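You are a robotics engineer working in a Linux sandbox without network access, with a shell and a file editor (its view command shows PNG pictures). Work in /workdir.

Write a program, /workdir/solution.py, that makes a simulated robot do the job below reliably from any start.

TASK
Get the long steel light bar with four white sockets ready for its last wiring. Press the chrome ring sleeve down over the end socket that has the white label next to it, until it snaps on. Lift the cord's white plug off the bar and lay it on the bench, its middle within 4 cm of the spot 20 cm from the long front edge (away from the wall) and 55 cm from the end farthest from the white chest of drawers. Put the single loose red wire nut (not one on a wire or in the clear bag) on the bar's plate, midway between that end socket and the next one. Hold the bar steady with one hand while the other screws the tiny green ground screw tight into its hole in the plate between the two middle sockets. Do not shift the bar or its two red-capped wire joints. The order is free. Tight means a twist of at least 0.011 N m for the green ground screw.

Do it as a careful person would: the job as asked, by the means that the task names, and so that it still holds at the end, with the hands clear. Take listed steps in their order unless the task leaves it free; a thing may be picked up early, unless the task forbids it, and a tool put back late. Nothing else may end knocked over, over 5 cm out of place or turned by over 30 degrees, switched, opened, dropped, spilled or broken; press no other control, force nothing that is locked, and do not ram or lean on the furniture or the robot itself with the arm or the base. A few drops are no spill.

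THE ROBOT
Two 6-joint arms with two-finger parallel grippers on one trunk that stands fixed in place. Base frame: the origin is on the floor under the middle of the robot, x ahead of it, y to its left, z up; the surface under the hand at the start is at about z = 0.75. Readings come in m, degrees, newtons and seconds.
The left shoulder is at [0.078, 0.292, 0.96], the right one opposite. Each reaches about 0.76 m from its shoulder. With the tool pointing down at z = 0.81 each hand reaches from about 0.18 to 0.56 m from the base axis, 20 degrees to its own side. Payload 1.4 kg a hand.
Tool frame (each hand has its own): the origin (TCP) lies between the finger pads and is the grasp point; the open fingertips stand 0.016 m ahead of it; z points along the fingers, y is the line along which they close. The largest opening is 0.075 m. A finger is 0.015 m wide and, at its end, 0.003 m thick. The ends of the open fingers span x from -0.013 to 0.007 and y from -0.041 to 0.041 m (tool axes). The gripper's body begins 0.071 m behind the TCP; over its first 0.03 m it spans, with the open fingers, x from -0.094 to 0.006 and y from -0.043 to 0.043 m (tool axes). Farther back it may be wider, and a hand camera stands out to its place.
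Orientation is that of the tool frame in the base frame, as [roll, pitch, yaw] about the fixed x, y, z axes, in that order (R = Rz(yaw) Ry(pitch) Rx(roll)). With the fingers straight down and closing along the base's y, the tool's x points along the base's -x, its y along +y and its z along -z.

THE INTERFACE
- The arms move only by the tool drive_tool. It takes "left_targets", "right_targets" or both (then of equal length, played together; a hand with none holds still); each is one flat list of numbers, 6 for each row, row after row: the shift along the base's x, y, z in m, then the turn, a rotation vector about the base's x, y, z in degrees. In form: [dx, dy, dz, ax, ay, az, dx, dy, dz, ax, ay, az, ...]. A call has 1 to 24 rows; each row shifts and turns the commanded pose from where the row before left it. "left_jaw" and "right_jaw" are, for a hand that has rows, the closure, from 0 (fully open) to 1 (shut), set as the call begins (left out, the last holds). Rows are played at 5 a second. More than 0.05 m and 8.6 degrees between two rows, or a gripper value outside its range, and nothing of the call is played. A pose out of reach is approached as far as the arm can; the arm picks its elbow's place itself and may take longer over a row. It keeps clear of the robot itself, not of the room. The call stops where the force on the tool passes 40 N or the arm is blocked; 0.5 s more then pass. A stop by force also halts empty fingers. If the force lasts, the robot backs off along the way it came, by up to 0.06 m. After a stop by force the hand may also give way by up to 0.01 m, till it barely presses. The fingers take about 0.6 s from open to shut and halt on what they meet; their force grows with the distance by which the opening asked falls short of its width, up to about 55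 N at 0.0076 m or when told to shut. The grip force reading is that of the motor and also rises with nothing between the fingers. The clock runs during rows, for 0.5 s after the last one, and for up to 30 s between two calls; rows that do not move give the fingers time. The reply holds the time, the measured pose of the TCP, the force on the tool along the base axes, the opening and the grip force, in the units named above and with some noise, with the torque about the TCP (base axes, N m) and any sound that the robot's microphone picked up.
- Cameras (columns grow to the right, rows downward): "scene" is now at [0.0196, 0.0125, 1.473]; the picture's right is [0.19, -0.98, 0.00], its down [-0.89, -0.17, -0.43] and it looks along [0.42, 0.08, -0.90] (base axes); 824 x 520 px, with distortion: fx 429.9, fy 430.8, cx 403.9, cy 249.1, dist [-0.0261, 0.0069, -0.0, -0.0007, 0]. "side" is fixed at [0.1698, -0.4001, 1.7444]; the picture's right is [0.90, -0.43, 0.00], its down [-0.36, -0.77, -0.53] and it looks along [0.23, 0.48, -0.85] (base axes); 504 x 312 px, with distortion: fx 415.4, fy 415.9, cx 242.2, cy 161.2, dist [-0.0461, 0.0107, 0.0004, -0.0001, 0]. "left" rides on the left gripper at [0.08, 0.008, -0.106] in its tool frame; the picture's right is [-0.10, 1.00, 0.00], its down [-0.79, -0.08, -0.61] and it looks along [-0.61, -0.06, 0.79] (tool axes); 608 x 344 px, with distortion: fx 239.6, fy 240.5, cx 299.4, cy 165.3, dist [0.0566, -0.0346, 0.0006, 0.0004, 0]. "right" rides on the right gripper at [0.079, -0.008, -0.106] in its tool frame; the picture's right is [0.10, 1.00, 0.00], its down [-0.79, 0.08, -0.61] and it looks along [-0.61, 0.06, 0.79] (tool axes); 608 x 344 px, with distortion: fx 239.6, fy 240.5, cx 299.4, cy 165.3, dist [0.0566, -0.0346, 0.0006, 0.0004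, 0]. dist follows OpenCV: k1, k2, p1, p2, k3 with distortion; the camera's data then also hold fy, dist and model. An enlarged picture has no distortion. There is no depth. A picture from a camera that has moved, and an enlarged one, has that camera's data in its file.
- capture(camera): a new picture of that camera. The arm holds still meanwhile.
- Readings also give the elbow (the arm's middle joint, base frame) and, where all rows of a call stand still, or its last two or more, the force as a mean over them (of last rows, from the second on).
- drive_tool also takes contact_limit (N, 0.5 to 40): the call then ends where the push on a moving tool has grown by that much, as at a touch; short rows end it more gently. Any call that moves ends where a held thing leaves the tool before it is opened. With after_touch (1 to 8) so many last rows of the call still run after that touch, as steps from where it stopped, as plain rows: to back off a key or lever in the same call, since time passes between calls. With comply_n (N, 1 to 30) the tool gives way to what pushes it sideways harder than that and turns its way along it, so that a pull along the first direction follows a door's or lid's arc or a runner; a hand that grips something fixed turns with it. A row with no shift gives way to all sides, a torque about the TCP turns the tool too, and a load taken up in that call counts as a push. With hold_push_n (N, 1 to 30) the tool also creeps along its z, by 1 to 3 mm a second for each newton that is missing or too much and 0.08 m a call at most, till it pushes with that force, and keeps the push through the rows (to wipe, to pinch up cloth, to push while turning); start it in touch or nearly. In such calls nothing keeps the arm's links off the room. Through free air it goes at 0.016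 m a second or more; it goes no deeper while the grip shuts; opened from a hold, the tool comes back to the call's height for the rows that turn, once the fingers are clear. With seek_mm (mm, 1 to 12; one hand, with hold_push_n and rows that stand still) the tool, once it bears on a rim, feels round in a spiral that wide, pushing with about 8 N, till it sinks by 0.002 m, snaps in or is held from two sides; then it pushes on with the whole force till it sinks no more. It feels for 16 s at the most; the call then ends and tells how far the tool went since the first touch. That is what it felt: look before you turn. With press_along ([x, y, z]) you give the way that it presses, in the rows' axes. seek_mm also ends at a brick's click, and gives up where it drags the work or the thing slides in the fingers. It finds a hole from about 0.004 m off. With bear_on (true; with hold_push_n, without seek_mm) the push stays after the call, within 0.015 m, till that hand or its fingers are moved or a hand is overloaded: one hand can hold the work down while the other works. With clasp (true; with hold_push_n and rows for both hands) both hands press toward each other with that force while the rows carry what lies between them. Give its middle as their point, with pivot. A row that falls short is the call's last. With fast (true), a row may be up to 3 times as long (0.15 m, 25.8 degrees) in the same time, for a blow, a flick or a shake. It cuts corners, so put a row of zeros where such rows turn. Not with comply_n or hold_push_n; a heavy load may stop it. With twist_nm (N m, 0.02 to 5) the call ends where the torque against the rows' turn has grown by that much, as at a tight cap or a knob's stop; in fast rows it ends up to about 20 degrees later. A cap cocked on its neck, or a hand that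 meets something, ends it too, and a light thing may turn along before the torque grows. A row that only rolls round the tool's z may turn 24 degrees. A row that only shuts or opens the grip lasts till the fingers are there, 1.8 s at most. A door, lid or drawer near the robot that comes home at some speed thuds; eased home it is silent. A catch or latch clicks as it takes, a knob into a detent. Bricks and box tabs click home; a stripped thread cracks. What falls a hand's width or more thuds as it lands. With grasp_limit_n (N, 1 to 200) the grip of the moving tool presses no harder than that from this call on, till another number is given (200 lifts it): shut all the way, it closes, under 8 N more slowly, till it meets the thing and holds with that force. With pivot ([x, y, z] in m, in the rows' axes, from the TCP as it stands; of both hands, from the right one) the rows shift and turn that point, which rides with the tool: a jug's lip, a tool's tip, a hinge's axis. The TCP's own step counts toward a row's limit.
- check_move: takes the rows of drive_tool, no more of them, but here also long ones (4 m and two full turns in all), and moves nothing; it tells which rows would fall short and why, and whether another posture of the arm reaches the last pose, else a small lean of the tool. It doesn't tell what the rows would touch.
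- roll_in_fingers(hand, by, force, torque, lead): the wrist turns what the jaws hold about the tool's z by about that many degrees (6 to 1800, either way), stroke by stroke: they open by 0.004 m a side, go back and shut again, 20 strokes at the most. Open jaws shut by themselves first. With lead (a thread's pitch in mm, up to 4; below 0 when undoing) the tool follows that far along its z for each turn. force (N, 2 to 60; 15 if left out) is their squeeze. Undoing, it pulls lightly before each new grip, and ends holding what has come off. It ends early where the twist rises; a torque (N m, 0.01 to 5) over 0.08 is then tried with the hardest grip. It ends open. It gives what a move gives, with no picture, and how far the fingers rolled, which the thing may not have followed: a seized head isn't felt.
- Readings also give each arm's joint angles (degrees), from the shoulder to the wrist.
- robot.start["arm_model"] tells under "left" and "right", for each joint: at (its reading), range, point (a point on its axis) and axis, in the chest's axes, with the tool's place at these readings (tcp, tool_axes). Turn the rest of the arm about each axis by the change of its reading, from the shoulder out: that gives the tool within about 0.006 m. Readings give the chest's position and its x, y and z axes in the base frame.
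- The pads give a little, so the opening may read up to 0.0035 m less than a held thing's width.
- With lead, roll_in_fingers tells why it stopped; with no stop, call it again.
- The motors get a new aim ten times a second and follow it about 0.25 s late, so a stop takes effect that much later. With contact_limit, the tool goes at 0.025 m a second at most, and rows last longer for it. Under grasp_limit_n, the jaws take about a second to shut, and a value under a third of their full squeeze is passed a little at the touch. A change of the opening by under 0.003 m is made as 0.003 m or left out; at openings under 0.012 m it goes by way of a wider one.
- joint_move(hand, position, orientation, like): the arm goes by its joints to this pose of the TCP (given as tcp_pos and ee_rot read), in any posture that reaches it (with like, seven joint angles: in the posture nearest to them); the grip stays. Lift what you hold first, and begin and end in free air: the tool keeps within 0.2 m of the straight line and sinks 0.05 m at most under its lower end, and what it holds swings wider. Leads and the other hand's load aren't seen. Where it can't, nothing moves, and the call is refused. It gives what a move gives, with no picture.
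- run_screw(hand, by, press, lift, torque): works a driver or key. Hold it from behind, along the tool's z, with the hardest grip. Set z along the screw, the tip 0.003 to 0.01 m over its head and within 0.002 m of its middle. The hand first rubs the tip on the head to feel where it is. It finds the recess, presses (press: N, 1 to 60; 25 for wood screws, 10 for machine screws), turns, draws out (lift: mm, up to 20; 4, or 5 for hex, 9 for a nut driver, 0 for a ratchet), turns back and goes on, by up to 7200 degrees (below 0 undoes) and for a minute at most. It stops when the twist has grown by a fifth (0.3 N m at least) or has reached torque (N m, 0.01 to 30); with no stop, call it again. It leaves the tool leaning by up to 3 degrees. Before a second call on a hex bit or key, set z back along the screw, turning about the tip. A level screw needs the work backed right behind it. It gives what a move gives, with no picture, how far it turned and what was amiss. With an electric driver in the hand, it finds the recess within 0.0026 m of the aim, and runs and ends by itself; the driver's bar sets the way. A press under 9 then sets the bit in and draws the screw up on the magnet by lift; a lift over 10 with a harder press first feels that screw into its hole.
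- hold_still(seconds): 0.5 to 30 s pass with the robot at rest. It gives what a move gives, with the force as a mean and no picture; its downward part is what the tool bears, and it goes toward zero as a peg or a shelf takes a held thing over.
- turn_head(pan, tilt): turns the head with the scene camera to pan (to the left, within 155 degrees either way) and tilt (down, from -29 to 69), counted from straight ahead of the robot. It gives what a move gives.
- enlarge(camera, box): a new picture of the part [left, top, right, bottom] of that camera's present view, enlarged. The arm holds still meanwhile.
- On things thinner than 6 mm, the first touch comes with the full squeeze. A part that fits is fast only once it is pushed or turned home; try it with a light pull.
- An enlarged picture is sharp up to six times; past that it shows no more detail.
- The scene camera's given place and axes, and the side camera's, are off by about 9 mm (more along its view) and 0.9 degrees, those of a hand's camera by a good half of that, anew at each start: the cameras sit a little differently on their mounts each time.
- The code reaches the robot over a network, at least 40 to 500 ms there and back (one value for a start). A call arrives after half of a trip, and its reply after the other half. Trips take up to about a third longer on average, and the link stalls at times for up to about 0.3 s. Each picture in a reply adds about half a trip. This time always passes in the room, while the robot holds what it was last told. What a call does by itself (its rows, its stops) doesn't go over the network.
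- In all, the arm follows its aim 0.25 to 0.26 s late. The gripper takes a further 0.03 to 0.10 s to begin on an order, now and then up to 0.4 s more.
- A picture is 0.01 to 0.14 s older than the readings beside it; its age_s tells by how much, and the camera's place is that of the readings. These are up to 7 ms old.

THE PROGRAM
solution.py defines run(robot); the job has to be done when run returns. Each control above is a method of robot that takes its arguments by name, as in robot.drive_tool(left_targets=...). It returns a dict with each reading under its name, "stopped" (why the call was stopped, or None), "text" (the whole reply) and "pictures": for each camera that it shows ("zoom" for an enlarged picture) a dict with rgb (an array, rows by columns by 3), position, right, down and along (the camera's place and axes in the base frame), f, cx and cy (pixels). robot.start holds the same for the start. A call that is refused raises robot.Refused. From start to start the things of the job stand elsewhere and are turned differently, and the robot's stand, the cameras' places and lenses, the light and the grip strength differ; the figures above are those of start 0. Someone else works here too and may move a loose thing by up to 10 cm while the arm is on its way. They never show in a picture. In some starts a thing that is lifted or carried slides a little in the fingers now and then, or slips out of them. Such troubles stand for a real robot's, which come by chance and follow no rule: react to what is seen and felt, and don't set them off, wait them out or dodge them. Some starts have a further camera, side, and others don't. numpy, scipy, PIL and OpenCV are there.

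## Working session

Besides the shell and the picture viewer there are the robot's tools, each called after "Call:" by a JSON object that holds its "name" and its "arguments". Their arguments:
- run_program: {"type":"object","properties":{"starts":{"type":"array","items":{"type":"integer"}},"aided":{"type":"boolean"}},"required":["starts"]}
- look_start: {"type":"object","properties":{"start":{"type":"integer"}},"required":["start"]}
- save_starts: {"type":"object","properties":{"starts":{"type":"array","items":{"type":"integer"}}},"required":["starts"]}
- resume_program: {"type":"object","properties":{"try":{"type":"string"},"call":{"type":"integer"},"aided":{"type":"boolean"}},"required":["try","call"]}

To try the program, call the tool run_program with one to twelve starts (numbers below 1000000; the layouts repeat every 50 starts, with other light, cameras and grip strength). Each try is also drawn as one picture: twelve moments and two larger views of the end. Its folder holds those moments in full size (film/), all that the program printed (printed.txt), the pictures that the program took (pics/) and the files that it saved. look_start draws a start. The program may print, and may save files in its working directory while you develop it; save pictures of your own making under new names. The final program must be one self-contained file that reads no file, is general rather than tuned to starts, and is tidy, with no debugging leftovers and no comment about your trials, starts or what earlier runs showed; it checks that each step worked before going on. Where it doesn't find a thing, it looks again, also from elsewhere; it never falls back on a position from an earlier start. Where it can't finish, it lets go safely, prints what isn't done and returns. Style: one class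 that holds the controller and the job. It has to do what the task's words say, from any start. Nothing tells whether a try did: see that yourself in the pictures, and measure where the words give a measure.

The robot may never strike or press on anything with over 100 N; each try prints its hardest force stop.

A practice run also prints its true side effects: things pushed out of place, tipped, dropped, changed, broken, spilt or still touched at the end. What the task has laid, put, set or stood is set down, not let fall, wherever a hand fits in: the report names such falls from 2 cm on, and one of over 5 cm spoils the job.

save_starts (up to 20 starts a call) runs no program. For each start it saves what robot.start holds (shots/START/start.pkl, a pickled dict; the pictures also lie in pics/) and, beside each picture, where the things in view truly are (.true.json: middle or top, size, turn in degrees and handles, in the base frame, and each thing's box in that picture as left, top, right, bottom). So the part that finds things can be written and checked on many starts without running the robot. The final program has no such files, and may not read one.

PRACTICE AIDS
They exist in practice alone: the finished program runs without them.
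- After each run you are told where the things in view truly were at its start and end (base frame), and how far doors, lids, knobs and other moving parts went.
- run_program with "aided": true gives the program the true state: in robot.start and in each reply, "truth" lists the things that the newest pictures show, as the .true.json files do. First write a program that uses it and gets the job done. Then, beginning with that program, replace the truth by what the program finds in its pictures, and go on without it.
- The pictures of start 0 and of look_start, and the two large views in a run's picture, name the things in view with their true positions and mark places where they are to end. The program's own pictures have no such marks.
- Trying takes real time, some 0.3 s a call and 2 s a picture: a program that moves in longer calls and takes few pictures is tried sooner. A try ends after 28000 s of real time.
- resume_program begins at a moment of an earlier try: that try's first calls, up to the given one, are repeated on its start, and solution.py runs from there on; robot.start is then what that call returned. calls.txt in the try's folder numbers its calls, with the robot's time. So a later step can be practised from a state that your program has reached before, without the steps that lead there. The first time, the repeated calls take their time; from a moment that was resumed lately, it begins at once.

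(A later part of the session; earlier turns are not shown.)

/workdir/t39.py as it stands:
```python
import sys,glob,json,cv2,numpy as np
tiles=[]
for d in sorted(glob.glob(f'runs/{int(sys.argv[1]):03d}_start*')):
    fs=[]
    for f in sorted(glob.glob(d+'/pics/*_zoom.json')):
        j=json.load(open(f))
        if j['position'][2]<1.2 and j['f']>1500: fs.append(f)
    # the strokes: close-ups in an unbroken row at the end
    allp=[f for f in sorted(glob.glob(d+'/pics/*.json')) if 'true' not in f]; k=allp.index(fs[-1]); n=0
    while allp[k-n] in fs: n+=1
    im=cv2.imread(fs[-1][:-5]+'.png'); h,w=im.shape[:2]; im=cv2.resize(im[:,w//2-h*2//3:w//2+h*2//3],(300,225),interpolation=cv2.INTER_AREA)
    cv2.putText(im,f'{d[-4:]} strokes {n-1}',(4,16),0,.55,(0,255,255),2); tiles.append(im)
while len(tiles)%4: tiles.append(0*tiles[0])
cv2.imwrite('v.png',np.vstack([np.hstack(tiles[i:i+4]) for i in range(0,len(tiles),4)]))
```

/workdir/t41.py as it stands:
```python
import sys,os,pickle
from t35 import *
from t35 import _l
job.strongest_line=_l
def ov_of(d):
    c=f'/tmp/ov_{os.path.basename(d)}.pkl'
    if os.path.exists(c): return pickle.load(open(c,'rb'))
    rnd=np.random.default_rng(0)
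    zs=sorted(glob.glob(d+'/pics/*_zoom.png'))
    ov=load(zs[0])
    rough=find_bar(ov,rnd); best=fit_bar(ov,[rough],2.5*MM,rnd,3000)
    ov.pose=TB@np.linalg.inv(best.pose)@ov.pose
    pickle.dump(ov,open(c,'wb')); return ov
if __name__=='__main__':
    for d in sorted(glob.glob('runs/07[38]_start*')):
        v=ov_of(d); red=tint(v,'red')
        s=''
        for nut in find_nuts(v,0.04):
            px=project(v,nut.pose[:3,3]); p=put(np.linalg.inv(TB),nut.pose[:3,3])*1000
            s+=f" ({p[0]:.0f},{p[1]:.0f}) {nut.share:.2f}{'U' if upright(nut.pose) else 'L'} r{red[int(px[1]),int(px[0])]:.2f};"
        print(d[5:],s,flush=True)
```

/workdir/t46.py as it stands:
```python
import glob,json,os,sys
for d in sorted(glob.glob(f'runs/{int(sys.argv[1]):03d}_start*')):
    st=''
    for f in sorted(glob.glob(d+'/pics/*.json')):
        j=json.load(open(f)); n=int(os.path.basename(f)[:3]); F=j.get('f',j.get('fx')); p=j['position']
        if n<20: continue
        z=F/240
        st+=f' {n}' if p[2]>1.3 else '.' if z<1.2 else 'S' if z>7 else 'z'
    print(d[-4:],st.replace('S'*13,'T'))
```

View /workdir/v.png

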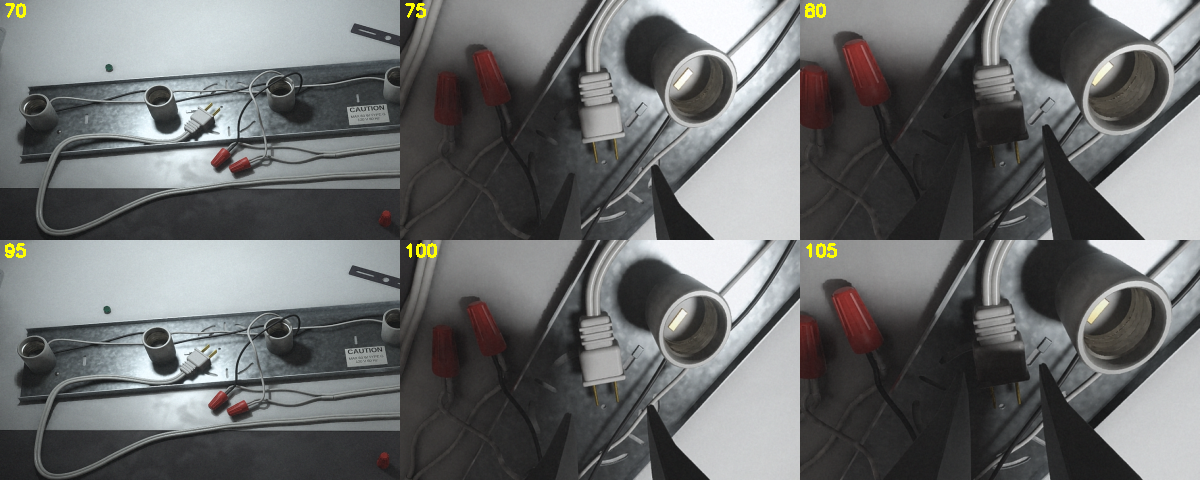

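Call:
{"name": "run_program", "arguments": {"starts": [7400,7501,7609,7710,7814,7915,8016,8120,8222,8325,8427,8531]}}

```text
start 7400: the program ran to its end; ended at 1209 s after 548 calls; force stops 0; side effects: none; picture: runs/080_start7400/film.png
truly, at the start (base frame, m): fourth lampholder middle [0.529, -0.147, 0.767], turned to 0.0 degrees (shut -2.0, open 2.0); extension cord plug middle [0.506, -0.038, 0.76], turned -121.0 degrees; bench top top [0.46, -0.11, 0.75], turned -90.0 degrees; spare wire nut middle [0.312, -0.083, 0.762], turned -38.0 degrees; light bar last gap top [0.514, -0.076, 0.752], turned -84.0 degrees; vanity light bar middle [0.507, 0.069, 0.76], turned -84.0 degrees; split cord end middle [0.438, -0.062, 0.752], turned -90.0 degrees; extension cord middle [0.442, -0.062, 0.754]; neutral cord tail middle [0.431, -0.015, 0.753]; wire nut middle [0.428, 0.068, 0.757], turned -127.0 degrees; wire nut middle [0.418, 0.044, 0.757], turned -152.0 degrees; live cord tail middle [0.447, 0.001, 0.753]; chrome socket sleeve middle [0.57, -0.25, 0.761], turned -90.0 degrees; black wire splice middle [0.437, 0.062, 0.757], turned -127.0 degrees; white wire splice middle [0.423, 0.035, 0.757], turned -152.0 degrees; black lead middle [0.501, 0.012, 0.784]
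truly, at the end (base frame, m): fourth lampholder middle [0.53, -0.147, 0.767], turned to -0.1 degrees (shut -2.0, open 2.0); extension cord plug middle [0.306, 0.196, 0.758], turned 150.0 degrees; bench top top [0.46, -0.11, 0.75], turned -90.0 degrees; spare wire nut middle [0.52, -0.075, 0.764], turned -41.0 degrees; light bar last gap top [0.514, -0.076, 0.752], turned -84.0 degrees; vanity light bar middle [0.507, 0.069, 0.76], turned -84.0 degrees; globe bulb middle [0.473, 0.451, 0.791], turned -92.0 degrees; blister pack lid middle [0.509, 0.421, 0.812], turned -2.0 degrees; globe bulb middle [0.509, 0.391, 0.791], turned 88.0 degrees; bulb blister pack middle [0.509, 0.421, 0.771], turned -2.0 degrees; first lampholder middle [0.484, 0.286, 0.767], turned to -0.0 degrees (shut -2.0, open 2.0); plug-in lampholder middle [0.49, -0.645, 0.803], turned -90.0 degrees; outlet tester middle [0.578, -0.441, 0.763], turned -107.0 degrees; battery cap middle [0.574, -0.527, 0.759], turned 99.0 degrees; voltage pen middle [0.585, -0.6, 0.759], turned 99.0 degrees; desk lamp arm middle [0.655, 0.374, 1.119], turned to -0.0 degrees (shut 0.0, open 40.0)
truly, parts that move: fourth lampholder turns from -2 (shut) to 2 (open) degrees: 0 at the start, -0.1 to 0 on the way, -0.1 at the end; first lampholder turns from -2 (shut) to 2 (open) degrees: 0 at the start, 0 to 0 on the way, -0 at the end; desk lamp swivel turns from -60 (shut) to 60 (open) degrees: 0 at the start, 0 to 0 on the way, 0 at the end; desk lamp arm turns from 0 (shut) to 40 (open) degrees: -0 at the start, -0 to -0 on the way, -0 at the end; voltage pen button slides from 0 (shut) to 2 (open) mm: -0 at the start, -0 to -0 on the way, -0 at the end; second lampholder turns from -2 (shut) to 2 (open) degrees: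 0 at the start, 0 to 0 on the way, -0 at the end; third lampholder turns from -2 (shut) to 2 (open) degrees: 0 at the start, 0 to 0 on the way, -0 at the end; power block switch turns from -12 (shut) to 12 (open) degrees: -12 at the start, -12 to -12 on the way, -12 at the end

start 7501: the program ran to its end; ended at 1113 s after 596 calls; force stops 0; side effects: none; picture: runs/080_start7501/film.png
truly, at the start (base frame, m): fourth lampholder middle [0.529, -0.147, 0.767], turned to 0.0 degrees (shut -2.0, open 2.0); extension cord plug middle [0.506, -0.038, 0.76], turned -121.0 degrees; bench top top [0.46, -0.11, 0.75], turned -90.0 degrees; spare wire nut middle [0.376, -0.118, 0.762], turned 141.0 degrees; light bar last gap top [0.514, -0.076, 0.752], turned -84.0 degrees; vanity light bar middle [0.507, 0.069, 0.76], turned -84.0 degrees; wire nut middle [0.428, 0.068, 0.757], turned -127.0 degrees; second lampholder middle [0.499, 0.142, 0.767], turned to 0.0 degrees (shut -2.0, open 2.0); wire nut middle [0.418, 0.044, 0.757], turned -152.0 degrees; white lead middle [0.494, 0.016, 0.78]; reset button middle [0.48, -0.684, 0.792], slid to -0.0 (shut 0.0, open 0.003); black lead middle [0.501, 0.012, 0.784]; live cord tail middle [0.447, 0.001, 0.753]; neutral cord tail middle [0.431, -0.015, 0.753]; third lampholder middle [0.514, -0.003, 0.767], turned to 0.0 degrees (shut -2.0, open 2.0); globe bulb middle [0.509, 0.391, 0.791], turned 88.0 degrees
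truly, at the end (base frame, m): fourth lampholder middle [0.528, -0.148, 0.767], turned to 0.0 degrees (shut -2.0, open 2.0); extension cord plug middle [0.309, 0.194, 0.758], turned 149.0 degrees; bench top top [0.46, -0.11, 0.75], turned -90.0 degrees; spare wire nut middle [0.521, -0.077, 0.764], turned 136.0 degrees; light bar last gap top [0.513, -0.076, 0.752], turned -85.0 degrees; vanity light bar middle [0.508, 0.069, 0.76], turned -85.0 degrees; globe bulb middle [0.473, 0.451, 0.791], turned -92.0 degrees; blister pack lid middle [0.509, 0.421, 0.812], turned -2.0 degrees; globe bulb middle [0.509, 0.391, 0.791], turned 88.0 degrees; bulb blister pack middle [0.509, 0.421, 0.771], turned -2.0 degrees; first lampholder middle [0.488, 0.285, 0.767], turned to 0.0 degrees (shut -2.0, open 2.0); outlet tester middle [0.578, -0.441, 0.763], turned -107.0 degrees; battery cap middle [0.574, -0.527, 0.759], turned 99.0 degrees; desk lamp swivel middle [0.676, 0.502, 1.062], turned to 0.0 degrees (shut -60.0, open 60.0); desk lamp arm middle [0.655, 0.374, 1.119], turned to -0.0 degrees (shut 0.0, open 40.0); voltage pen middle [0.585, -0.6, 0.759], turned 99.0 degrees
truly, parts that move: fourth lampholder turns from -2 (shut) to 2 (open) degrees: 0 at the start, 0 to 0 on the way, 0 at the end; second lampholder turns from -2 (shut) to 2 (open) degrees: 0 at the start, 0 to 0 on the way, 0 at the end; reset button slides from 0 (shut) to 3 (open) mm: -0 at the start, -0 to -0 on the way, -0 at the end; third lampholder turns from -2 (shut) to 2 (open) degrees: 0 at the start, 0 to 0 on the way, 0 at the end; power block switch turns from -12 (shut) to 12 (open) degrees: -12 at the start, -12 to -12 on the way, -12 at the end; dimmer knob turns from -135 (shut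) to 135 (open) degrees: 135 at the start, 135 to 135 on the way, 135 at the end; desk lamp arm turns from 0 (shut) to 40 (open) degrees: -0 at the start, -0 to -0 on the way, -0 at the end; desk lamp swivel turns from -60 (shut) to 60 (open) degrees: 0 at the start, 0 to 0 on the way, 0 at the end

start 7609: the program ran to its end; ended at 1227 s after 606 calls; force stops 0; side effects: none; picture: runs/080_start7609/film.png
truly, at the start (base frame, m): fourth lampholder middle [0.529, -0.097, 0.767], turned to 0.0 degrees (shut -2.0, open 2.0); extension cord plug middle [0.506, 0.012, 0.76], turned -121.0 degrees; bench top top [0.46, -0.06, 0.75], turned -90.0 degrees; spare wire nut middle [0.308, -0.061, 0.762], turned 91.0 degrees; light bar last gap top [0.514, -0.026, 0.752], turned -84.0 degrees; vanity light bar middle [0.507, 0.119, 0.76], turned -84.0 degrees; wire nut middle [0.428, 0.118, 0.757], turned -127.0 degrees; wire nut middle [0.418, 0.094, 0.757], turned -152.0 degrees; white wire splice middle [0.423, 0.085, 0.757], turned -152.0 degrees; second lampholder middle [0.499, 0.192, 0.767], turned to 0.0 degrees (shut -2.0, open 2.0); white lead middle [0.494, 0.066, 0.78]; black lead middle [0.501, 0.062, 0.784]; live cord tail middle [0.447, 0.051, 0.753]; neutral cord tail middle [0.431, 0.035, 0.753]; first lampholder middle [0.485, 0.336, 0.767], turned to 0.0 degrees (shut -2.0, open 2.0); third lampholder middle [0.514, 0.047, 0.767], turned to 0.0 degrees (shut -2.0, open 2.0)
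truly, at the end (base frame, m): fourth lampholder middle [0.529, -0.097, 0.767], turned to -0.0 degrees (shut -2.0, open 2.0); extension cord plug middle [0.307, 0.244, 0.758], turned 153.0 degrees; bench top top [0.46, -0.06, 0.75], turned -90.0 degrees; spare wire nut middle [0.522, -0.025, 0.764], turned 80.0 degrees; light bar last gap top [0.514, -0.025, 0.752], turned -84.0 degrees; vanity light bar middle [0.508, 0.12, 0.76], turned -84.0 degrees; globe bulb middle [0.473, 0.501, 0.791], turned -92.0 degrees; blister pack lid middle [0.509, 0.471, 0.812], turned -2.0 degrees; globe bulb middle [0.509, 0.441, 0.791], turned 88.0 degrees; bulb blister pack middle [0.509, 0.471, 0.771], turned -2.0 degrees; first lampholder middle [0.487, 0.336, 0.767], turned to 0.0 degrees (shut -2.0, open 2.0); plug-in lampholder middle [0.49, -0.595, 0.803], turned -90.0 degrees; battery cap middle [0.574, -0.477, 0.759], turned 99.0 degrees; outlet tester middle [0.578, -0.391, 0.763], turned -107.0 degrees; voltage pen middle [0.585, -0.55, 0.759], turned 99.0 degrees; second lampholder middle [0.501, 0.192, 0.767], turned to 0.0 degrees (shut -2.0, open 2.0)
truly, parts that move: fourth lampholder turns from -2 (shut) to 2 (open) degrees: 0 at the start, 0 to 0 on the way, -0 at the end; second lampholder turns from -2 (shut) to 2 (open) degrees: 0 at the start, 0 to 0 on the way, 0 at the end; first lampholder turns from -2 (shut) to 2 (open) degrees: 0 at the start, 0 to 0 on the way, 0 at the end; third lampholder turns from -2 (shut) to 2 (open) degrees: 0 at the start, 0 to 0 on the way, 0 at the end; desk lamp arm turns from 0 (shut) to 40 (open) degrees: -0 at the start, -0 to -0 on the way, -0 at the end; power block switch turns from -12 (shut) to 12 (open) degrees: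 -12 at the start, -12 to -12 on the way, -12 at the end; desk lamp swivel turns from -60 (shut) to 60 (open) degrees: 0 at the start, 0 to 0 on the way, 0 at the end; desk lamp shade turns from 0 (shut) to 30 (open) degrees: -0 at the start, -0 to -0 on the way, -0 at the end

start 7710: the program ran to its end; ended at 1237 s after 547 calls; force stops 0; side effects: none; picture: runs/080_start7710/film.png
truly, at the start (base frame, m): fourth lampholder middle [0.529, -0.097, 0.767], turned to 0.0 degrees (shut -2.0, open 2.0); extension cord plug middle [0.506, 0.012, 0.76], turned -121.0 degrees; bench top top [0.46, -0.06, 0.75], turned -90.0 degrees; spare wire nut middle [0.353, -0.029, 0.762], turned -45.0 degrees; light bar last gap top [0.514, -0.026, 0.752], turned -84.0 degrees; vanity light bar middle [0.507, 0.119, 0.76], turned -84.0 degrees; wire nut middle [0.428, 0.118, 0.757], turned -127.0 degrees; wire nut middle [0.418, 0.094, 0.757], turned -152.0 degrees; black wire splice middle [0.437, 0.112, 0.757], turned -127.0 degrees; white wire splice middle [0.423, 0.085, 0.757], turned -152.0 degrees; second lampholder middle [0.499, 0.192, 0.767], turned to 0.0 degrees (shut -2.0, open 2.0); split cord end middle [0.438, -0.012, 0.752], turned -90.0 degrees; extension cord middle [0.442, -0.012, 0.754]; white lead middle [0.494, 0.066, 0.78]; black lead middle [0.501, 0.062, 0.784]; live cord tail middle [0.447, 0.051, 0.753]
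truly, at the end (base frame, m): fourth lampholder middle [0.529, -0.097, 0.767], turned to -0.0 degrees (shut -2.0, open 2.0); extension cord plug middle [0.313, 0.246, 0.758], turned 157.0 degrees; bench top top [0.46, -0.06, 0.75], turned -90.0 degrees; spare wire nut middle [0.521, -0.025, 0.764], turned -57.0 degrees; light bar last gap top [0.514, -0.026, 0.752], turned -84.0 degrees; vanity light bar middle [0.507, 0.119, 0.76], turned -84.0 degrees; globe bulb middle [0.473, 0.501, 0.791], turned -92.0 degrees; blister pack lid middle [0.509, 0.471, 0.812], turned -2.0 degrees; globe bulb middle [0.509, 0.441, 0.791], turned 88.0 degrees; bulb blister pack middle [0.509, 0.471, 0.771], turned -2.0 degrees; plug-in lampholder middle [0.49, -0.595, 0.803], turned -90.0 degrees; first lampholder middle [0.486, 0.335, 0.767], turned to 0.0 degrees (shut -2.0, open 2.0); battery cap middle [0.574, -0.477, 0.759], turned 99.0 degrees; outlet tester middle [0.578, -0.391, 0.763], turned -107.0 degrees; voltage pen middle [0.585, -0.55, 0.759], turned 99.0 degrees; second lampholder middle [0.5, 0.191, 0.767], turned to 0.0 degrees (shut -2.0, open 2.0)
truly, parts that move: fourth lampholder turns from -2 (shut) to 2 (open) degrees: 0 at the start, 0 to 0 on the way, -0 at the end; second lampholder turns from -2 (shut) to 2 (open) degrees: 0 at the start, 0 to 0 on the way, 0 at the end; first lampholder turns from -2 (shut) to 2 (open) degrees: 0 at the start, 0 to 0 on the way, 0 at the end; voltage pen button slides from 0 (shut) to 2 (open) mm: -0 at the start, -0 to -0 on the way, -0 at the end; reset button slides from 0 (shut) to 3 (open) mm: -0 at the start, -0 to -0 on the way, -0 at the end; desk lamp arm turns from 0 (shut) to 40 (open) degrees: -0 at the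 start, -0 to -0 on the way, -0 at the end; desk lamp swivel turns from -60 (shut) to 60 (open) degrees: 0 at the start, 0 to 0 on the way, 0 at the end; desk lamp shade turns from 0 (shut) to 30 (open) degrees: -0 at the start, -0 to -0 on the way, -0 at the end

start 7814: the program ran to its end; ended at 1050 s after 545 calls; force stops 0; side effects: none; picture: runs/080_start7814/film.png
truly, at the start (base frame, m): fourth lampholder middle [0.529, -0.097, 0.767], turned to 0.0 degrees (shut -2.0, open 2.0); extension cord plug middle [0.506, 0.012, 0.76], turned -121.0 degrees; bench top top [0.46, -0.06, 0.75], turned -90.0 degrees; spare wire nut middle [0.309, -0.033, 0.762], turned 172.0 degrees; light bar last gap top [0.514, -0.026, 0.752], turned -84.0 degrees; vanity light bar middle [0.507, 0.119, 0.76], turned -84.0 degrees; split cord end middle [0.438, -0.012, 0.752], turned -90.0 degrees; extension cord middle [0.442, -0.012, 0.754]; wire nut middle [0.428, 0.118, 0.757], turned -127.0 degrees; wire nut middle [0.418, 0.094, 0.757], turned -152.0 degrees; white wire splice middle [0.423, 0.085, 0.757], turned -152.0 degrees; black wire splice middle [0.437, 0.112, 0.757], turned -127.0 degrees; neutral cord tail middle [0.431, 0.035, 0.753]; live cord tail middle [0.447, 0.051, 0.753]; second lampholder middle [0.499, 0.192, 0.767], turned to 0.0 degrees (shut -2.0, open 2.0); white lead middle [0.494, 0.066, 0.78]
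truly, at the end (base frame, m): fourth lampholder middle [0.528, -0.097, 0.767], turned to 0.0 degrees (shut -2.0, open 2.0); extension cord plug middle [0.307, 0.239, 0.758], turned 162.0 degrees; bench top top [0.46, -0.06, 0.75], turned -90.0 degrees; spare wire nut middle [0.519, -0.026, 0.764], turned 155.0 degrees; light bar last gap top [0.513, -0.026, 0.752], turned -85.0 degrees; vanity light bar middle [0.508, 0.119, 0.76], turned -85.0 degrees; globe bulb middle [0.473, 0.501, 0.791], turned -92.0 degrees; blister pack lid middle [0.509, 0.471, 0.812], turned -2.0 degrees; globe bulb middle [0.509, 0.441, 0.791], turned 88.0 degrees; bulb blister pack middle [0.509, 0.471, 0.771], turned -2.0 degrees; first lampholder middle [0.488, 0.336, 0.767], turned to -0.0 degrees (shut -2.0, open 2.0); plug-in lampholder middle [0.49, -0.595, 0.803], turned -90.0 degrees; battery cap middle [0.574, -0.477, 0.759], turned 99.0 degrees; outlet tester middle [0.578, -0.391, 0.763], turned -107.0 degrees; voltage pen middle [0.585, -0.55, 0.759], turned 99.0 degrees; second lampholder middle [0.501, 0.191, 0.767], turned to -0.0 degrees (shut -2.0, open 2.0)
truly, parts that move: fourth lampholder turns from -2 (shut) to 2 (open) degrees: 0 at the start, 0 to 0 on the way, 0 at the end; second lampholder turns from -2 (shut) to 2 (open) degrees: 0 at the start, 0 to 0 on the way, -0 at the end; first lampholder turns from -2 (shut) to 2 (open) degrees: 0 at the start, 0 to 0 on the way, -0 at the end; reset button slides from 0 (shut) to 3 (open) mm: -0 at the start, -0 to -0 on the way, -0 at the end; desk lamp arm turns from 0 (shut) to 40 (open) degrees: -0 at the start, -0 to -0 on the way, -0 at the end; desk lamp swivel turns from -60 (shut) to 60 (open) degrees: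 0 at the start, 0 to 0 on the way, 0 at the end; desk lamp shade turns from 0 (shut) to 30 (open) degrees: -0 at the start, -0 to -0 on the way, -0 at the end; third lampholder turns from -2 (shut) to 2 (open) degrees: 0 at the start, 0 to 0 on the way, -0 at the end

start 7915: the program ran to its end; ended at 1020 s after 540 calls; force stops 0; side effects: none; picture: runs/080_start7915/film.png
truly, at the start (base frame, m): fourth lampholder middle [0.529, -0.147, 0.767], turned to 0.0 degrees (shut -2.0, open 2.0); extension cord plug middle [0.506, -0.038, 0.76], turned -121.0 degrees; bench top top [0.46, -0.11, 0.75], turned -90.0 degrees; spare wire nut middle [0.295, -0.128, 0.762], turned -44.0 degrees; light bar last gap top [0.514, -0.076, 0.752], turned -84.0 degrees; vanity light bar middle [0.507, 0.069, 0.76], turned -84.0 degrees; wire nut middle [0.418, 0.044, 0.757], turned -152.0 degrees; wire nut middle [0.428, 0.068, 0.757], turned -127.0 degrees; white wire splice middle [0.423, 0.035, 0.757], turned -152.0 degrees; neutral cord tail middle [0.431, -0.015, 0.753]; live cord tail middle [0.447, 0.001, 0.753]; white lead middle [0.494, 0.016, 0.78]; black lead middle [0.501, 0.012, 0.784]; second lampholder middle [0.499, 0.142, 0.767], turned to 0.0 degrees (shut -2.0, open 2.0); split cord end middle [0.438, -0.062, 0.752], turned -90.0 degrees; extension cord middle [0.442, -0.062, 0.754]
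truly, at the end (base frame, m): fourth lampholder middle [0.529, -0.147, 0.767], turned to -0.0 degrees (shut -2.0, open 2.0); extension cord plug middle [0.308, 0.196, 0.758], turned 148.0 degrees; bench top top [0.46, -0.11, 0.75], turned -90.0 degrees; spare wire nut middle [0.519, -0.077, 0.764], turned -42.0 degrees; light bar last gap top [0.514, -0.076, 0.752], turned -84.0 degrees; vanity light bar middle [0.507, 0.069, 0.76], turned -84.0 degrees; globe bulb middle [0.473, 0.451, 0.791], turned -92.0 degrees; blister pack lid middle [0.509, 0.421, 0.812], turned -2.0 degrees; globe bulb middle [0.509, 0.391, 0.791], turned 88.0 degrees; bulb blister pack middle [0.509, 0.421, 0.771], turned -2.0 degrees; first lampholder middle [0.485, 0.286, 0.767], turned to -0.0 degrees (shut -2.0, open 2.0); plug-in lampholder middle [0.49, -0.645, 0.803], turned -90.0 degrees; outlet tester middle [0.578, -0.441, 0.763], turned -107.0 degrees; battery cap middle [0.574, -0.527, 0.759], turned 99.0 degrees; desk lamp swivel middle [0.676, 0.502, 1.062], turned to 0.0 degrees (shut -60.0, open 60.0); voltage pen middle [0.585, -0.6, 0.759], turned 99.0 degrees
truly, parts that move: fourth lampholder turns from -2 (shut) to 2 (open) degrees: 0 at the start, 0 to 0 on the way, -0 at the end; second lampholder turns from -2 (shut) to 2 (open) degrees: 0 at the start, 0 to 0 on the way, -0 at the end; first lampholder turns from -2 (shut) to 2 (open) degrees: 0 at the start, 0 to 0 on the way, -0 at the end; reset button slides from 0 (shut) to 3 (open) mm: -0 at the start, -0 to -0 on the way, -0 at the end; desk lamp swivel turns from -60 (shut) to 60 (open) degrees: 0 at the start, 0 to 0 on the way, 0 at the end; desk lamp arm turns from 0 (shut) to 40 (open) degrees: -0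 at the start, -0 to -0 on the way, -0 at the end; third lampholder turns from -2 (shut) to 2 (open) degrees: 0 at the start, 0 to 0 on the way, -0 at the end

start 8016: the program ran to its end; ended at 1057 s after 519 calls; force stops 0; side effects: none; picture: runs/080_start8016/film.png
truly, at the start (base frame, m): fourth lampholder middle [0.529, -0.147, 0.767], turned to 0.0 degrees (shut -2.0, open 2.0); extension cord plug middle [0.506, -0.038, 0.76], turned -121.0 degrees; bench top top [0.46, -0.11, 0.75], turned -90.0 degrees; spare wire nut middle [0.373, -0.14, 0.762], turned 7.0 degrees; light bar last gap top [0.514, -0.076, 0.752], turned -84.0 degrees; vanity light bar middle [0.507, 0.069, 0.76], turned -84.0 degrees; wire nut middle [0.428, 0.068, 0.757], turned -127.0 degrees; wire nut middle [0.418, 0.044, 0.757], turned -152.0 degrees; second lampholder middle [0.499, 0.142, 0.767], turned to 0.0 degrees (shut -2.0, open 2.0); white lead middle [0.494, 0.016, 0.78]; live cord tail middle [0.447, 0.001, 0.753]; neutral cord tail middle [0.431, -0.015, 0.753]; black lead middle [0.501, 0.012, 0.784]; first lampholder middle [0.485, 0.286, 0.767], turned to 0.0 degrees (shut -2.0, open 2.0); third lampholder middle [0.514, -0.003, 0.767], turned to 0.0 degrees (shut -2.0, open 2.0); split cord end middle [0.438, -0.062, 0.752], turned -90.0 degrees
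truly, at the end (base frame, m): fourth lampholder middle [0.527, -0.148, 0.767], turned to 0.0 degrees (shut -2.0, open 2.0); extension cord plug middle [0.305, 0.199, 0.758], turned 150.0 degrees; bench top top [0.46, -0.11, 0.75], turned -90.0 degrees; spare wire nut middle [0.518, -0.076, 0.764], turned 3.0 degrees; light bar last gap top [0.512, -0.076, 0.752], turned -85.0 degrees; vanity light bar middle [0.507, 0.069, 0.76], turned -85.0 degrees; globe bulb middle [0.473, 0.451, 0.791], turned -92.0 degrees; blister pack lid middle [0.509, 0.421, 0.812], turned -2.0 degrees; globe bulb middle [0.509, 0.391, 0.791], turned 88.0 degrees; bulb blister pack middle [0.509, 0.421, 0.771], turned -2.0 degrees; first lampholder middle [0.488, 0.285, 0.767], turned to 0.0 degrees (shut -2.0, open 2.0); plug-in lampholder middle [0.49, -0.645, 0.803], turned -90.0 degrees; outlet tester middle [0.578, -0.441, 0.763], turned -107.0 degrees; battery cap middle [0.574, -0.527, 0.759], turned 99.0 degrees; voltage pen middle [0.585, -0.6, 0.759], turned 99.0 degrees; desk lamp arm middle [0.655, 0.374, 1.119], turned to -0.0 degrees (shut 0.0, open 40.0)
truly, parts that move: fourth lampholder turns from -2 (shut) to 2 (open) degrees: 0 at the start, 0 to 0 on the way, 0 at the end; second lampholder turns from -2 (shut) to 2 (open) degrees: 0 at the start, 0 to 0 on the way, 0 at the end; first lampholder turns from -2 (shut) to 2 (open) degrees: 0 at the start, 0 to 0 on the way, 0 at the end; third lampholder turns from -2 (shut) to 2 (open) degrees: 0 at the start, 0 to 0 on the way, 0 at the end; reset button slides from 0 (shut) to 3 (open) mm: -0 at the start, -0 to -0 on the way, -0 at the end; desk lamp arm turns from 0 (shut) to 40 (open) degrees: -0 at the start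, -0 to -0 on the way, -0 at the end; desk lamp swivel turns from -60 (shut) to 60 (open) degrees: 0 at the start, 0 to 0 on the way, 0 at the end

start 8120: the program ran to its end; ended at 1110 s after 585 calls; force stops 0; side effects: none; picture: runs/080_start8120/film.png
truly, at the start (base frame, m): fourth lampholder middle [0.529, -0.147, 0.767], turned to 0.0 degrees (shut -2.0, open 2.0); extension cord plug middle [0.506, -0.038, 0.76], turned -121.0 degrees; bench top top [0.46, -0.11, 0.75], turned -90.0 degrees; spare wire nut middle [0.352, -0.126, 0.762], turned -9.0 degrees; light bar last gap top [0.514, -0.076, 0.752], turned -84.0 degrees; vanity light bar middle [0.507, 0.069, 0.76], turned -84.0 degrees; plug-in lampholder middle [0.49, -0.645, 0.803], turned -90.0 degrees; reset button middle [0.48, -0.684, 0.792], slid to -0.0 (shut 0.0, open 0.003); wire nut middle [0.418, 0.044, 0.757], turned -152.0 degrees; wire nut middle [0.428, 0.068, 0.757], turned -127.0 degrees; white wire splice middle [0.423, 0.035, 0.757], turned -152.0 degrees; black wire splice middle [0.437, 0.062, 0.757], turned -127.0 degrees; neutral cord tail middle [0.431, -0.015, 0.753]; live cord tail middle [0.447, 0.001, 0.753]; battery cap middle [0.574, -0.527, 0.759], turned 99.0 degrees; white lead middle [0.494, 0.016, 0.78]
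truly, at the end (base frame, m): fourth lampholder middle [0.529, -0.147, 0.767], turned to 0.0 degrees (shut -2.0, open 2.0); extension cord plug middle [0.306, 0.197, 0.758], turned 148.0 degrees; bench top top [0.46, -0.11, 0.75], turned -90.0 degrees; spare wire nut middle [0.519, -0.077, 0.764], turned 2.0 degrees; light bar last gap top [0.514, -0.076, 0.752], turned -84.0 degrees; vanity light bar middle [0.508, 0.07, 0.76], turned -84.0 degrees; globe bulb middle [0.473, 0.451, 0.791], turned -92.0 degrees; blister pack lid middle [0.509, 0.421, 0.812], turned -2.0 degrees; globe bulb middle [0.509, 0.391, 0.791], turned 88.0 degrees; bulb blister pack middle [0.509, 0.421, 0.771], turned -2.0 degrees; first lampholder middle [0.487, 0.286, 0.767], turned to 0.0 degrees (shut -2.0, open 2.0); plug-in lampholder middle [0.49, -0.645, 0.803], turned -90.0 degrees; outlet tester middle [0.578, -0.441, 0.763], turned -107.0 degrees; battery cap middle [0.574, -0.527, 0.759], turned 99.0 degrees; voltage pen middle [0.585, -0.6, 0.759], turned 99.0 degrees; desk lamp arm middle [0.655, 0.374, 1.119], turned to -0.0 degrees (shut 0.0, open 40.0)
truly, parts that move: fourth lampholder turns from -2 (shut) to 2 (open) degrees: 0 at the start, 0 to 0 on the way, 0 at the end; reset button slides from 0 (shut) to 3 (open) mm: -0 at the start, -0 to -0 on the way, -0 at the end; power block switch turns from -12 (shut) to 12 (open) degrees: -12 at the start, -12 to -12 on the way, -12 at the end; first lampholder turns from -2 (shut) to 2 (open) degrees: 0 at the start, 0 to 0 on the way, 0 at the end; desk lamp swivel turns from -60 (shut) to 60 (open) degrees: 0 at the start, 0 to 0 on the way, 0 at the end; desk lamp arm turns from 0 (shut) to 40 (open) degrees: -0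 at the start, -0 to -0 on the way, -0 at the end; desk lamp shade turns from 0 (shut) to 30 (open) degrees: -0 at the start, -0 to -0 on the way, -0 at the end; second lampholder turns from -2 (shut) to 2 (open) degrees: 0 at the start, 0 to 0 on the way, 0 at the end

start 8222: the program ran to its end; ended at 1179 s after 588 calls; force stops 1, the hardest at 40 N; side effects: none; picture: runs/080_start8222/film.png
truly, at the start (base frame, m): fourth lampholder middle [0.529, -0.147, 0.767], turned to 0.0 degrees (shut -2.0, open 2.0); extension cord plug middle [0.506, -0.038, 0.76], turned -121.0 degrees; bench top top [0.46, -0.11, 0.75], turned -90.0 degrees; spare wire nut middle [0.355, -0.128, 0.762], turned -50.0 degrees; light bar last gap top [0.514, -0.076, 0.752], turned -84.0 degrees; vanity light bar middle [0.507, 0.069, 0.76], turned -84.0 degrees; extension cord middle [0.442, -0.062, 0.754]; split cord end middle [0.438, -0.062, 0.752], turned -90.0 degrees; neutral cord tail middle [0.431, -0.015, 0.753]; chrome socket sleeve middle [0.57, -0.25, 0.761], turned -90.0 degrees; live cord tail middle [0.447, 0.001, 0.753]; black lead middle [0.501, 0.012, 0.784]; white lead middle [0.494, 0.016, 0.78]; third lampholder middle [0.514, -0.003, 0.767], turned to 0.0 degrees (shut -2.0, open 2.0); white wire splice middle [0.423, 0.035, 0.757], turned -152.0 degrees; wire nut middle [0.418, 0.044, 0.757], turned -152.0 degrees
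truly, at the end (base frame, m): fourth lampholder middle [0.53, -0.147, 0.767], turned to -0.0 degrees (shut -2.0, open 2.0); extension cord plug middle [0.308, 0.192, 0.758], turned 150.0 degrees; bench top top [0.46, -0.11, 0.75], turned -90.0 degrees; spare wire nut middle [0.527, -0.072, 0.764], turned -39.0 degrees; light bar last gap top [0.514, -0.075, 0.752], turned -84.0 degrees; vanity light bar middle [0.508, 0.07, 0.76], turned -84.0 degrees; globe bulb middle [0.473, 0.451, 0.791], turned -92.0 degrees; blister pack lid middle [0.509, 0.421, 0.812], turned -2.0 degrees; globe bulb middle [0.509, 0.391, 0.791], turned 88.0 degrees; bulb blister pack middle [0.509, 0.421, 0.771], turned -2.0 degrees; plug-in lampholder middle [0.49, -0.645, 0.803], turned -90.0 degrees; first lampholder middle [0.486, 0.286, 0.767], turned to -0.0 degrees (shut -2.0, open 2.0); outlet tester middle [0.578, -0.441, 0.763], turned -107.0 degrees; battery cap middle [0.574, -0.527, 0.759], turned 99.0 degrees; voltage pen middle [0.585, -0.6, 0.759], turned 99.0 degrees; power block switch middle [0.49, -0.742, 0.794], turned to -12.0 degrees (shut -12.0, open 12.0)
truly, parts that move: fourth lampholder turns from -2 (shut) to 2 (open) degrees: 0 at the start, 0 to 0 on the way, -0 at the end; third lampholder turns from -2 (shut) to 2 (open) degrees: 0 at the start, 0 to 0 on the way, -0 at the end; first lampholder turns from -2 (shut) to 2 (open) degrees: 0 at the start, 0 to 0 on the way, -0 at the end; voltage pen button slides from 0 (shut) to 2 (open) mm: -0 at the start, -0 to -0 on the way, -0 at the end; desk lamp swivel turns from -60 (shut) to 60 (open) degrees: 0 at the start, 0 to 0 on the way, 0 at the end; desk lamp arm turns from 0 (shut) to 40 (open) degrees: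 -0 at the start, -0 to -0 on the way, -0 at the end; second lampholder turns from -2 (shut) to 2 (open) degrees: 0 at the start, 0 to 0 on the way, -0 at the end; power block switch turns from -12 (shut) to 12 (open) degrees: -12 at the start, -12 to -12 on the way, -12 at the end

start 8325: the program ran to its end; ended at 992 s after 509 calls; force stops 0; side effects: none; picture: runs/080_start8325/film.png
truly, at the start (base frame, m): fourth lampholder middle [0.579, -0.147, 0.767], turned to 0.0 degrees (shut -2.0, open 2.0); extension cord plug middle [0.556, -0.038, 0.76], turned -121.0 degrees; bench top top [0.51, -0.11, 0.75], turned -90.0 degrees; spare wire nut middle [0.371, -0.098, 0.762], turned -60.0 degrees; light bar last gap top [0.564, -0.076, 0.752], turned -84.0 degrees; vanity light bar middle [0.557, 0.069, 0.76], turned -84.0 degrees; wire nut middle [0.468, 0.044, 0.757], turned -152.0 degrees; wire nut middle [0.478, 0.068, 0.757], turned -127.0 degrees; neutral cord tail middle [0.481, -0.015, 0.753]; live cord tail middle [0.497, 0.001, 0.753]; white lead middle [0.544, 0.016, 0.78]; second lampholder middle [0.549, 0.142, 0.767], turned to 0.0 degrees (shut -2.0, open 2.0); black lead middle [0.551, 0.012, 0.784]; split cord end middle [0.488, -0.062, 0.752], turned -90.0 degrees; extension cord middle [0.492, -0.062, 0.754]; third lampholder middle [0.564, -0.003, 0.767], turned to 0.0 degrees (shut -2.0, open 2.0)
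truly, at the end (base frame, m): fourth lampholder middle [0.578, -0.147, 0.767], turned to -0.0 degrees (shut -2.0, open 2.0); extension cord plug middle [0.355, 0.196, 0.758], turned 150.0 degrees; bench top top [0.51, -0.11, 0.75], turned -90.0 degrees; spare wire nut middle [0.573, -0.075, 0.764], turned -69.0 degrees; light bar last gap top [0.563, -0.076, 0.752], turned -84.0 degrees; vanity light bar middle [0.557, 0.069, 0.76], turned -84.0 degrees; globe bulb middle [0.523, 0.451, 0.791], turned -92.0 degrees; blister pack lid middle [0.559, 0.421, 0.812], turned -2.0 degrees; globe bulb middle [0.559, 0.391, 0.791], turned 88.0 degrees; bulb blister pack middle [0.559, 0.421, 0.771], turned -2.0 degrees; first lampholder middle [0.535, 0.285, 0.767], turned to -0.0 degrees (shut -2.0, open 2.0); outlet tester middle [0.628, -0.441, 0.763], turned -107.0 degrees; battery cap middle [0.624, -0.527, 0.759], turned 99.0 degrees; voltage pen middle [0.635, -0.6, 0.759], turned 99.0 degrees; chrome socket sleeve middle [0.578, -0.147, 0.783], turned -79.0 degrees; desk lamp swivel middle [0.726, 0.502, 1.062], turned to 0.0 degrees (shut -60.0, open 60.0)
truly, parts that move: fourth lampholder turns from -2 (shut) to 2 (open) degrees: 0 at the start, 0 to 0 on the way, -0 at the end; second lampholder turns from -2 (shut) to 2 (open) degrees: 0 at the start, 0 to 0 on the way, -0 at the end; third lampholder turns from -2 (shut) to 2 (open) degrees: 0 at the start, 0 to 0 on the way, -0 at the end; first lampholder turns from -2 (shut) to 2 (open) degrees: 0 at the start, 0 to 0 on the way, -0 at the end; reset button slides from 0 (shut) to 3 (open) mm: -0 at the start, -0 to -0 on the way, -0 at the end; power block switch turns from -12 (shut) to 12 (open) degrees: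 -12 at the start, -12 to -12 on the way, -12 at the end; desk lamp swivel turns from -60 (shut) to 60 (open) degrees: 0 at the start, 0 to 0 on the way, 0 at the end; desk lamp arm turns from 0 (shut) to 40 (open) degrees: -0 at the start, -0 to -0 on the way, -0 at the end

start 8427: the program ran to its end; ended at 1167 s after 526 calls; force stops 0; side effects: none; picture: runs/080_start8427/film.png
truly, at the start (base frame, m): fourth lampholder middle [0.529, -0.097, 0.767], turned to 0.0 degrees (shut -2.0, open 2.0); extension cord plug middle [0.506, 0.012, 0.76], turned -121.0 degrees; bench top top [0.46, -0.06, 0.75], turned -90.0 degrees; spare wire nut middle [0.326, -0.045, 0.762], turned -116.0 degrees; light bar last gap top [0.514, -0.026, 0.752], turned -84.0 degrees; vanity light bar middle [0.507, 0.12, 0.76], turned -84.0 degrees; wire nut middle [0.428, 0.118, 0.757], turned -127.0 degrees; wire nut middle [0.418, 0.095, 0.757], turned -152.0 degrees; plug-in lampholder middle [0.49, -0.595, 0.803], turned -90.0 degrees; second lampholder middle [0.499, 0.192, 0.767], turned to 0.0 degrees (shut -2.0, open 2.0); reset button middle [0.48, -0.634, 0.792], slid to -0.0 (shut 0.0, open 0.003); white lead middle [0.494, 0.066, 0.78]; live cord tail middle [0.447, 0.051, 0.753]; black lead middle [0.501, 0.062, 0.784]; neutral cord tail middle [0.431, 0.035, 0.753]; first lampholder middle [0.484, 0.336, 0.767], turned to 0.0 degrees (shut -2.0, open 2.0)
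truly, at the end (base frame, m): fourth lampholder middle [0.528, -0.097, 0.767], turned to 0.0 degrees (shut -2.0, open 2.0); extension cord plug middle [0.301, 0.246, 0.758], turned 156.0 degrees; bench top top [0.46, -0.06, 0.75], turned -90.0 degrees; spare wire nut middle [0.521, -0.025, 0.764], turned -128.0 degrees; light bar last gap top [0.513, -0.026, 0.752], turned -85.0 degrees; vanity light bar middle [0.508, 0.119, 0.76], turned -85.0 degrees; globe bulb middle [0.473, 0.501, 0.791], turned -92.0 degrees; blister pack lid middle [0.509, 0.471, 0.812], turned -2.0 degrees; globe bulb middle [0.509, 0.441, 0.791], turned 88.0 degrees; bulb blister pack middle [0.509, 0.471, 0.771], turned -2.0 degrees; first lampholder middle [0.488, 0.336, 0.767], turned to -0.0 degrees (shut -2.0, open 2.0); plug-in lampholder middle [0.49, -0.595, 0.803], turned -90.0 degrees; battery cap middle [0.575, -0.477, 0.759], turned 99.0 degrees; outlet tester middle [0.578, -0.391, 0.763], turned -107.0 degrees; voltage pen middle [0.585, -0.55, 0.759], turned 99.0 degrees; second lampholder middle [0.501, 0.192, 0.767], turned to -0.0 degrees (shut -2.0, open 2.0)
truly, parts that move: fourth lampholder turns from -2 (shut) to 2 (open) degrees: 0 at the start, 0 to 0 on the way, 0 at the end; second lampholder turns from -2 (shut) to 2 (open) degrees: 0 at the start, 0 to 0 on the way, -0 at the end; reset button slides from 0 (shut) to 3 (open) mm: -0 at the start, -0 to -0 on the way, -0 at the end; first lampholder turns from -2 (shut) to 2 (open) degrees: 0 at the start, 0 to 0 on the way, -0 at the end; power block switch turns from -12 (shut) to 12 (open) degrees: -12 at the start, -12 to -12 on the way, -12 at the end; desk lamp arm turns from 0 (shut) to 40 (open) degrees: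 -0 at the start, -0 to -0 on the way, -0 at the end; desk lamp swivel turns from -60 (shut) to 60 (open) degrees: 0 at the start, 0 to 0 on the way, 0 at the end; desk lamp shade turns from 0 (shut) to 30 (open) degrees: -0 at the start, -0 to -0 on the way, -0 at the end

start 8531: the program ran to its end; ended at 1205 s after 601 calls; force stops 0; side effects: none; picture: runs/080_start8531/film.png
truly, at the start (base frame, m): fourth lampholder middle [0.529, -0.197, 0.767], turned to 0.0 degrees (shut -2.0, open 2.0); extension cord plug middle [0.506, -0.088, 0.76], turned -121.0 degrees; bench top top [0.46, -0.16, 0.75], turned -90.0 degrees; spare wire nut middle [0.369, -0.15, 0.762], turned 165.0 degrees; light bar last gap top [0.514, -0.126, 0.752], turned -84.0 degrees; vanity light bar middle [0.507, 0.019, 0.76], turned -84.0 degrees; wire nut middle [0.428, 0.018, 0.757], turned -127.0 degrees; wire nut middle [0.418, -0.006, 0.757], turned -152.0 degrees; black wire splice middle [0.437, 0.012, 0.757], turned -127.0 degrees; white wire splice middle [0.423, -0.015, 0.757], turned -152.0 degrees; chrome socket sleeve middle [0.57, -0.3, 0.761], turned -90.0 degrees; extension cord middle [0.442, -0.112, 0.754]; split cord end middle [0.438, -0.112, 0.752], turned -90.0 degrees; second lampholder middle [0.499, 0.092, 0.767], turned to 0.0 degrees (shut -2.0, open 2.0); live cord tail middle [0.447, -0.049, 0.753]; first lampholder middle [0.484, 0.236, 0.767], turned to 0.0 degrees (shut -2.0, open 2.0)
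truly, at the end (base frame, m): fourth lampholder middle [0.53, -0.197, 0.767], turned to 0.0 degrees (shut -2.0, open 2.0); extension cord plug middle [0.31, 0.149, 0.758], turned 144.0 degrees; bench top top [0.46, -0.16, 0.75], turned -90.0 degrees; spare wire nut middle [0.52, -0.125, 0.764], turned 161.0 degrees; light bar last gap top [0.515, -0.126, 0.752], turned -84.0 degrees; vanity light bar middle [0.509, 0.019, 0.76], turned -84.0 degrees; globe bulb middle [0.473, 0.401, 0.791], turned -92.0 degrees; blister pack lid middle [0.509, 0.371, 0.812], turned -2.0 degrees; globe bulb middle [0.509, 0.341, 0.791], turned 88.0 degrees; bulb blister pack middle [0.509, 0.371, 0.771], turned -2.0 degrees; first lampholder middle [0.488, 0.236, 0.767], turned to -0.0 degrees (shut -2.0, open 2.0); plug-in lampholder middle [0.49, -0.695, 0.803], turned -90.0 degrees; outlet tester middle [0.578, -0.491, 0.763], turned -107.0 degrees; battery cap middle [0.574, -0.577, 0.759], turned 99.0 degrees; desk lamp swivel middle [0.676, 0.452, 1.062], turned to 0.0 degrees (shut -60.0, open 60.0); chrome socket sleeve middle [0.53, -0.197, 0.783], turned -78.0 degrees
truly, parts that move: fourth lampholder turns from -2 (shut) to 2 (open) degrees: 0 at the start, 0 to 0 on the way, 0 at the end; second lampholder turns from -2 (shut) to 2 (open) degrees: 0 at the start, 0 to 0 on the way, -0 at the end; first lampholder turns from -2 (shut) to 2 (open) degrees: 0 at the start, 0 to 0 on the way, -0 at the end; desk lamp swivel turns from -60 (shut) to 60 (open) degrees: 0 at the start, 0 to 0 on the way, 0 at the end; desk lamp arm turns from 0 (shut) to 40 (open) degrees: -0 at the start, -0 to -0 on the way, -0 at the end; voltage pen button slides from 0 (shut) to 2 (open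) mm: -0 at the start, -0 to -0 on the way, -0 at the end; third lampholder turns from -2 (shut) to 2 (open) degrees: 0 at the start, 0 to 0 on the way, -0 at the end
```

```bash
cd /workdir && cat runs/080_start*/printed.txt | head; python3 t46.py 80; python3 t39.py 80 && cp v.png v2.png; python3 t45.py 80; python3 -c "
import cv2,numpy as np
a=cv2.imread('v2.png');b=cv2.imread('v.png');cv2.imwrite('v.png',cv2.resize(np.hstack([a,b]),None,fx=.65,fy=.65,interpolation=cv2.INTER_AREA))"; grep -n -v -E "drive_tool|enlarge|capture|turn_head" runs/080_start8222/calls.txt | head
```

```text
7400  23z. 31 32.z.z.z 70.z.z. 109z.... 139.zS.z.zSSSSS.S...T 492.z.z.z.z..z 558.z.z. 604
7501  21z. 29 30.z.z.z 70.z.z. 112z.... 132.zS.z.zSSSSSSSSS.S...T 536.z.z.z.z..z 596.z.z. 651
7609  22z. 30 31.z.z.z 77.z.z. 116zz.... 141.zS.z.zSSSSSSS.S...T 558.z.z.z.z..z 618.z.z. 666
7710  23z. 31 32.z.z.z 72.z.z. 112z.... 132.zS.z.zSSSSS.S...TS 508.z.z.z.z..z 567.z.z. 604
7814  22z. 29 30.z.z.z 70.z.z. 110z.... 132.zS.z.zSSSSSS.S...T 504.z.z.z.z..z 560.z.z. 598
7915  22z. 29 30.z.z.z 70.z.z. 110z.... 140.zS.z.zSSSS.S...T 490.z.z.z.z..z 547.z.z. 594
8016  23z. 31 32.z.z.z 76.z.z. 111z.... 130.zS.z.zSSSS.S...T 471.z.z.z.z..z 532.z.z. 574
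8120  23z. 30 31.z.z.z 71.z.z 99.z.z. 138z.... 156.zS.z.zSSSSSSS.S...T 538.z.z.z.z..z 602.z.z. 640
8222  23z. 31 32.z.z.z 79.z.z. 120z.... 140.zS.z.zSSSSSSS.S...TS 536.z.z.z.z..z 595.z.z. 644
8325  22z. 29 30.z.z.z 70.z.z. 112z.... 131.zS.z.zSSSS.S...T 444.z.z.z.z..z 509.z.z. 561
8427  23z. 31 32.z.z.z 73.z.z. 110z.... 128.zS.z.zSSSS.S...T 482.z.z.z.z..z 540.z.z. 582
8531  23z. 31 32.z.z.z 76.z.z 102.z.z. 156z.... 178.zS.z.zSSSSSSS.S...T 554.z.z.z.z..z 616.z.z. 659
7400 joints moved [0.8, 2.3]; 7501 joints moved [0.5, 0.7]; 7609 joints moved [1.4, 1.6]; 7710 joints moved [1.2, 2.5]; 7814 joints moved [0.6, 1.6]; 7915 joints moved [0.2, 1.7]; 8016 joints moved [1.5, 1.6]; 8120 joints moved [1.2, 2.0]; 8222 joints moved [0.2, 0.3]; 8325 joints moved [0.3, 0.1]; 8427 joints moved [2.5, 1.8]; 8531 joints moved [1.0, 0.4]; 438:438 905.7 s hold_still
442:442 913.4 s hold_still
459:459 944.8 s hold_still
463:463 951.7 s hold_still
```

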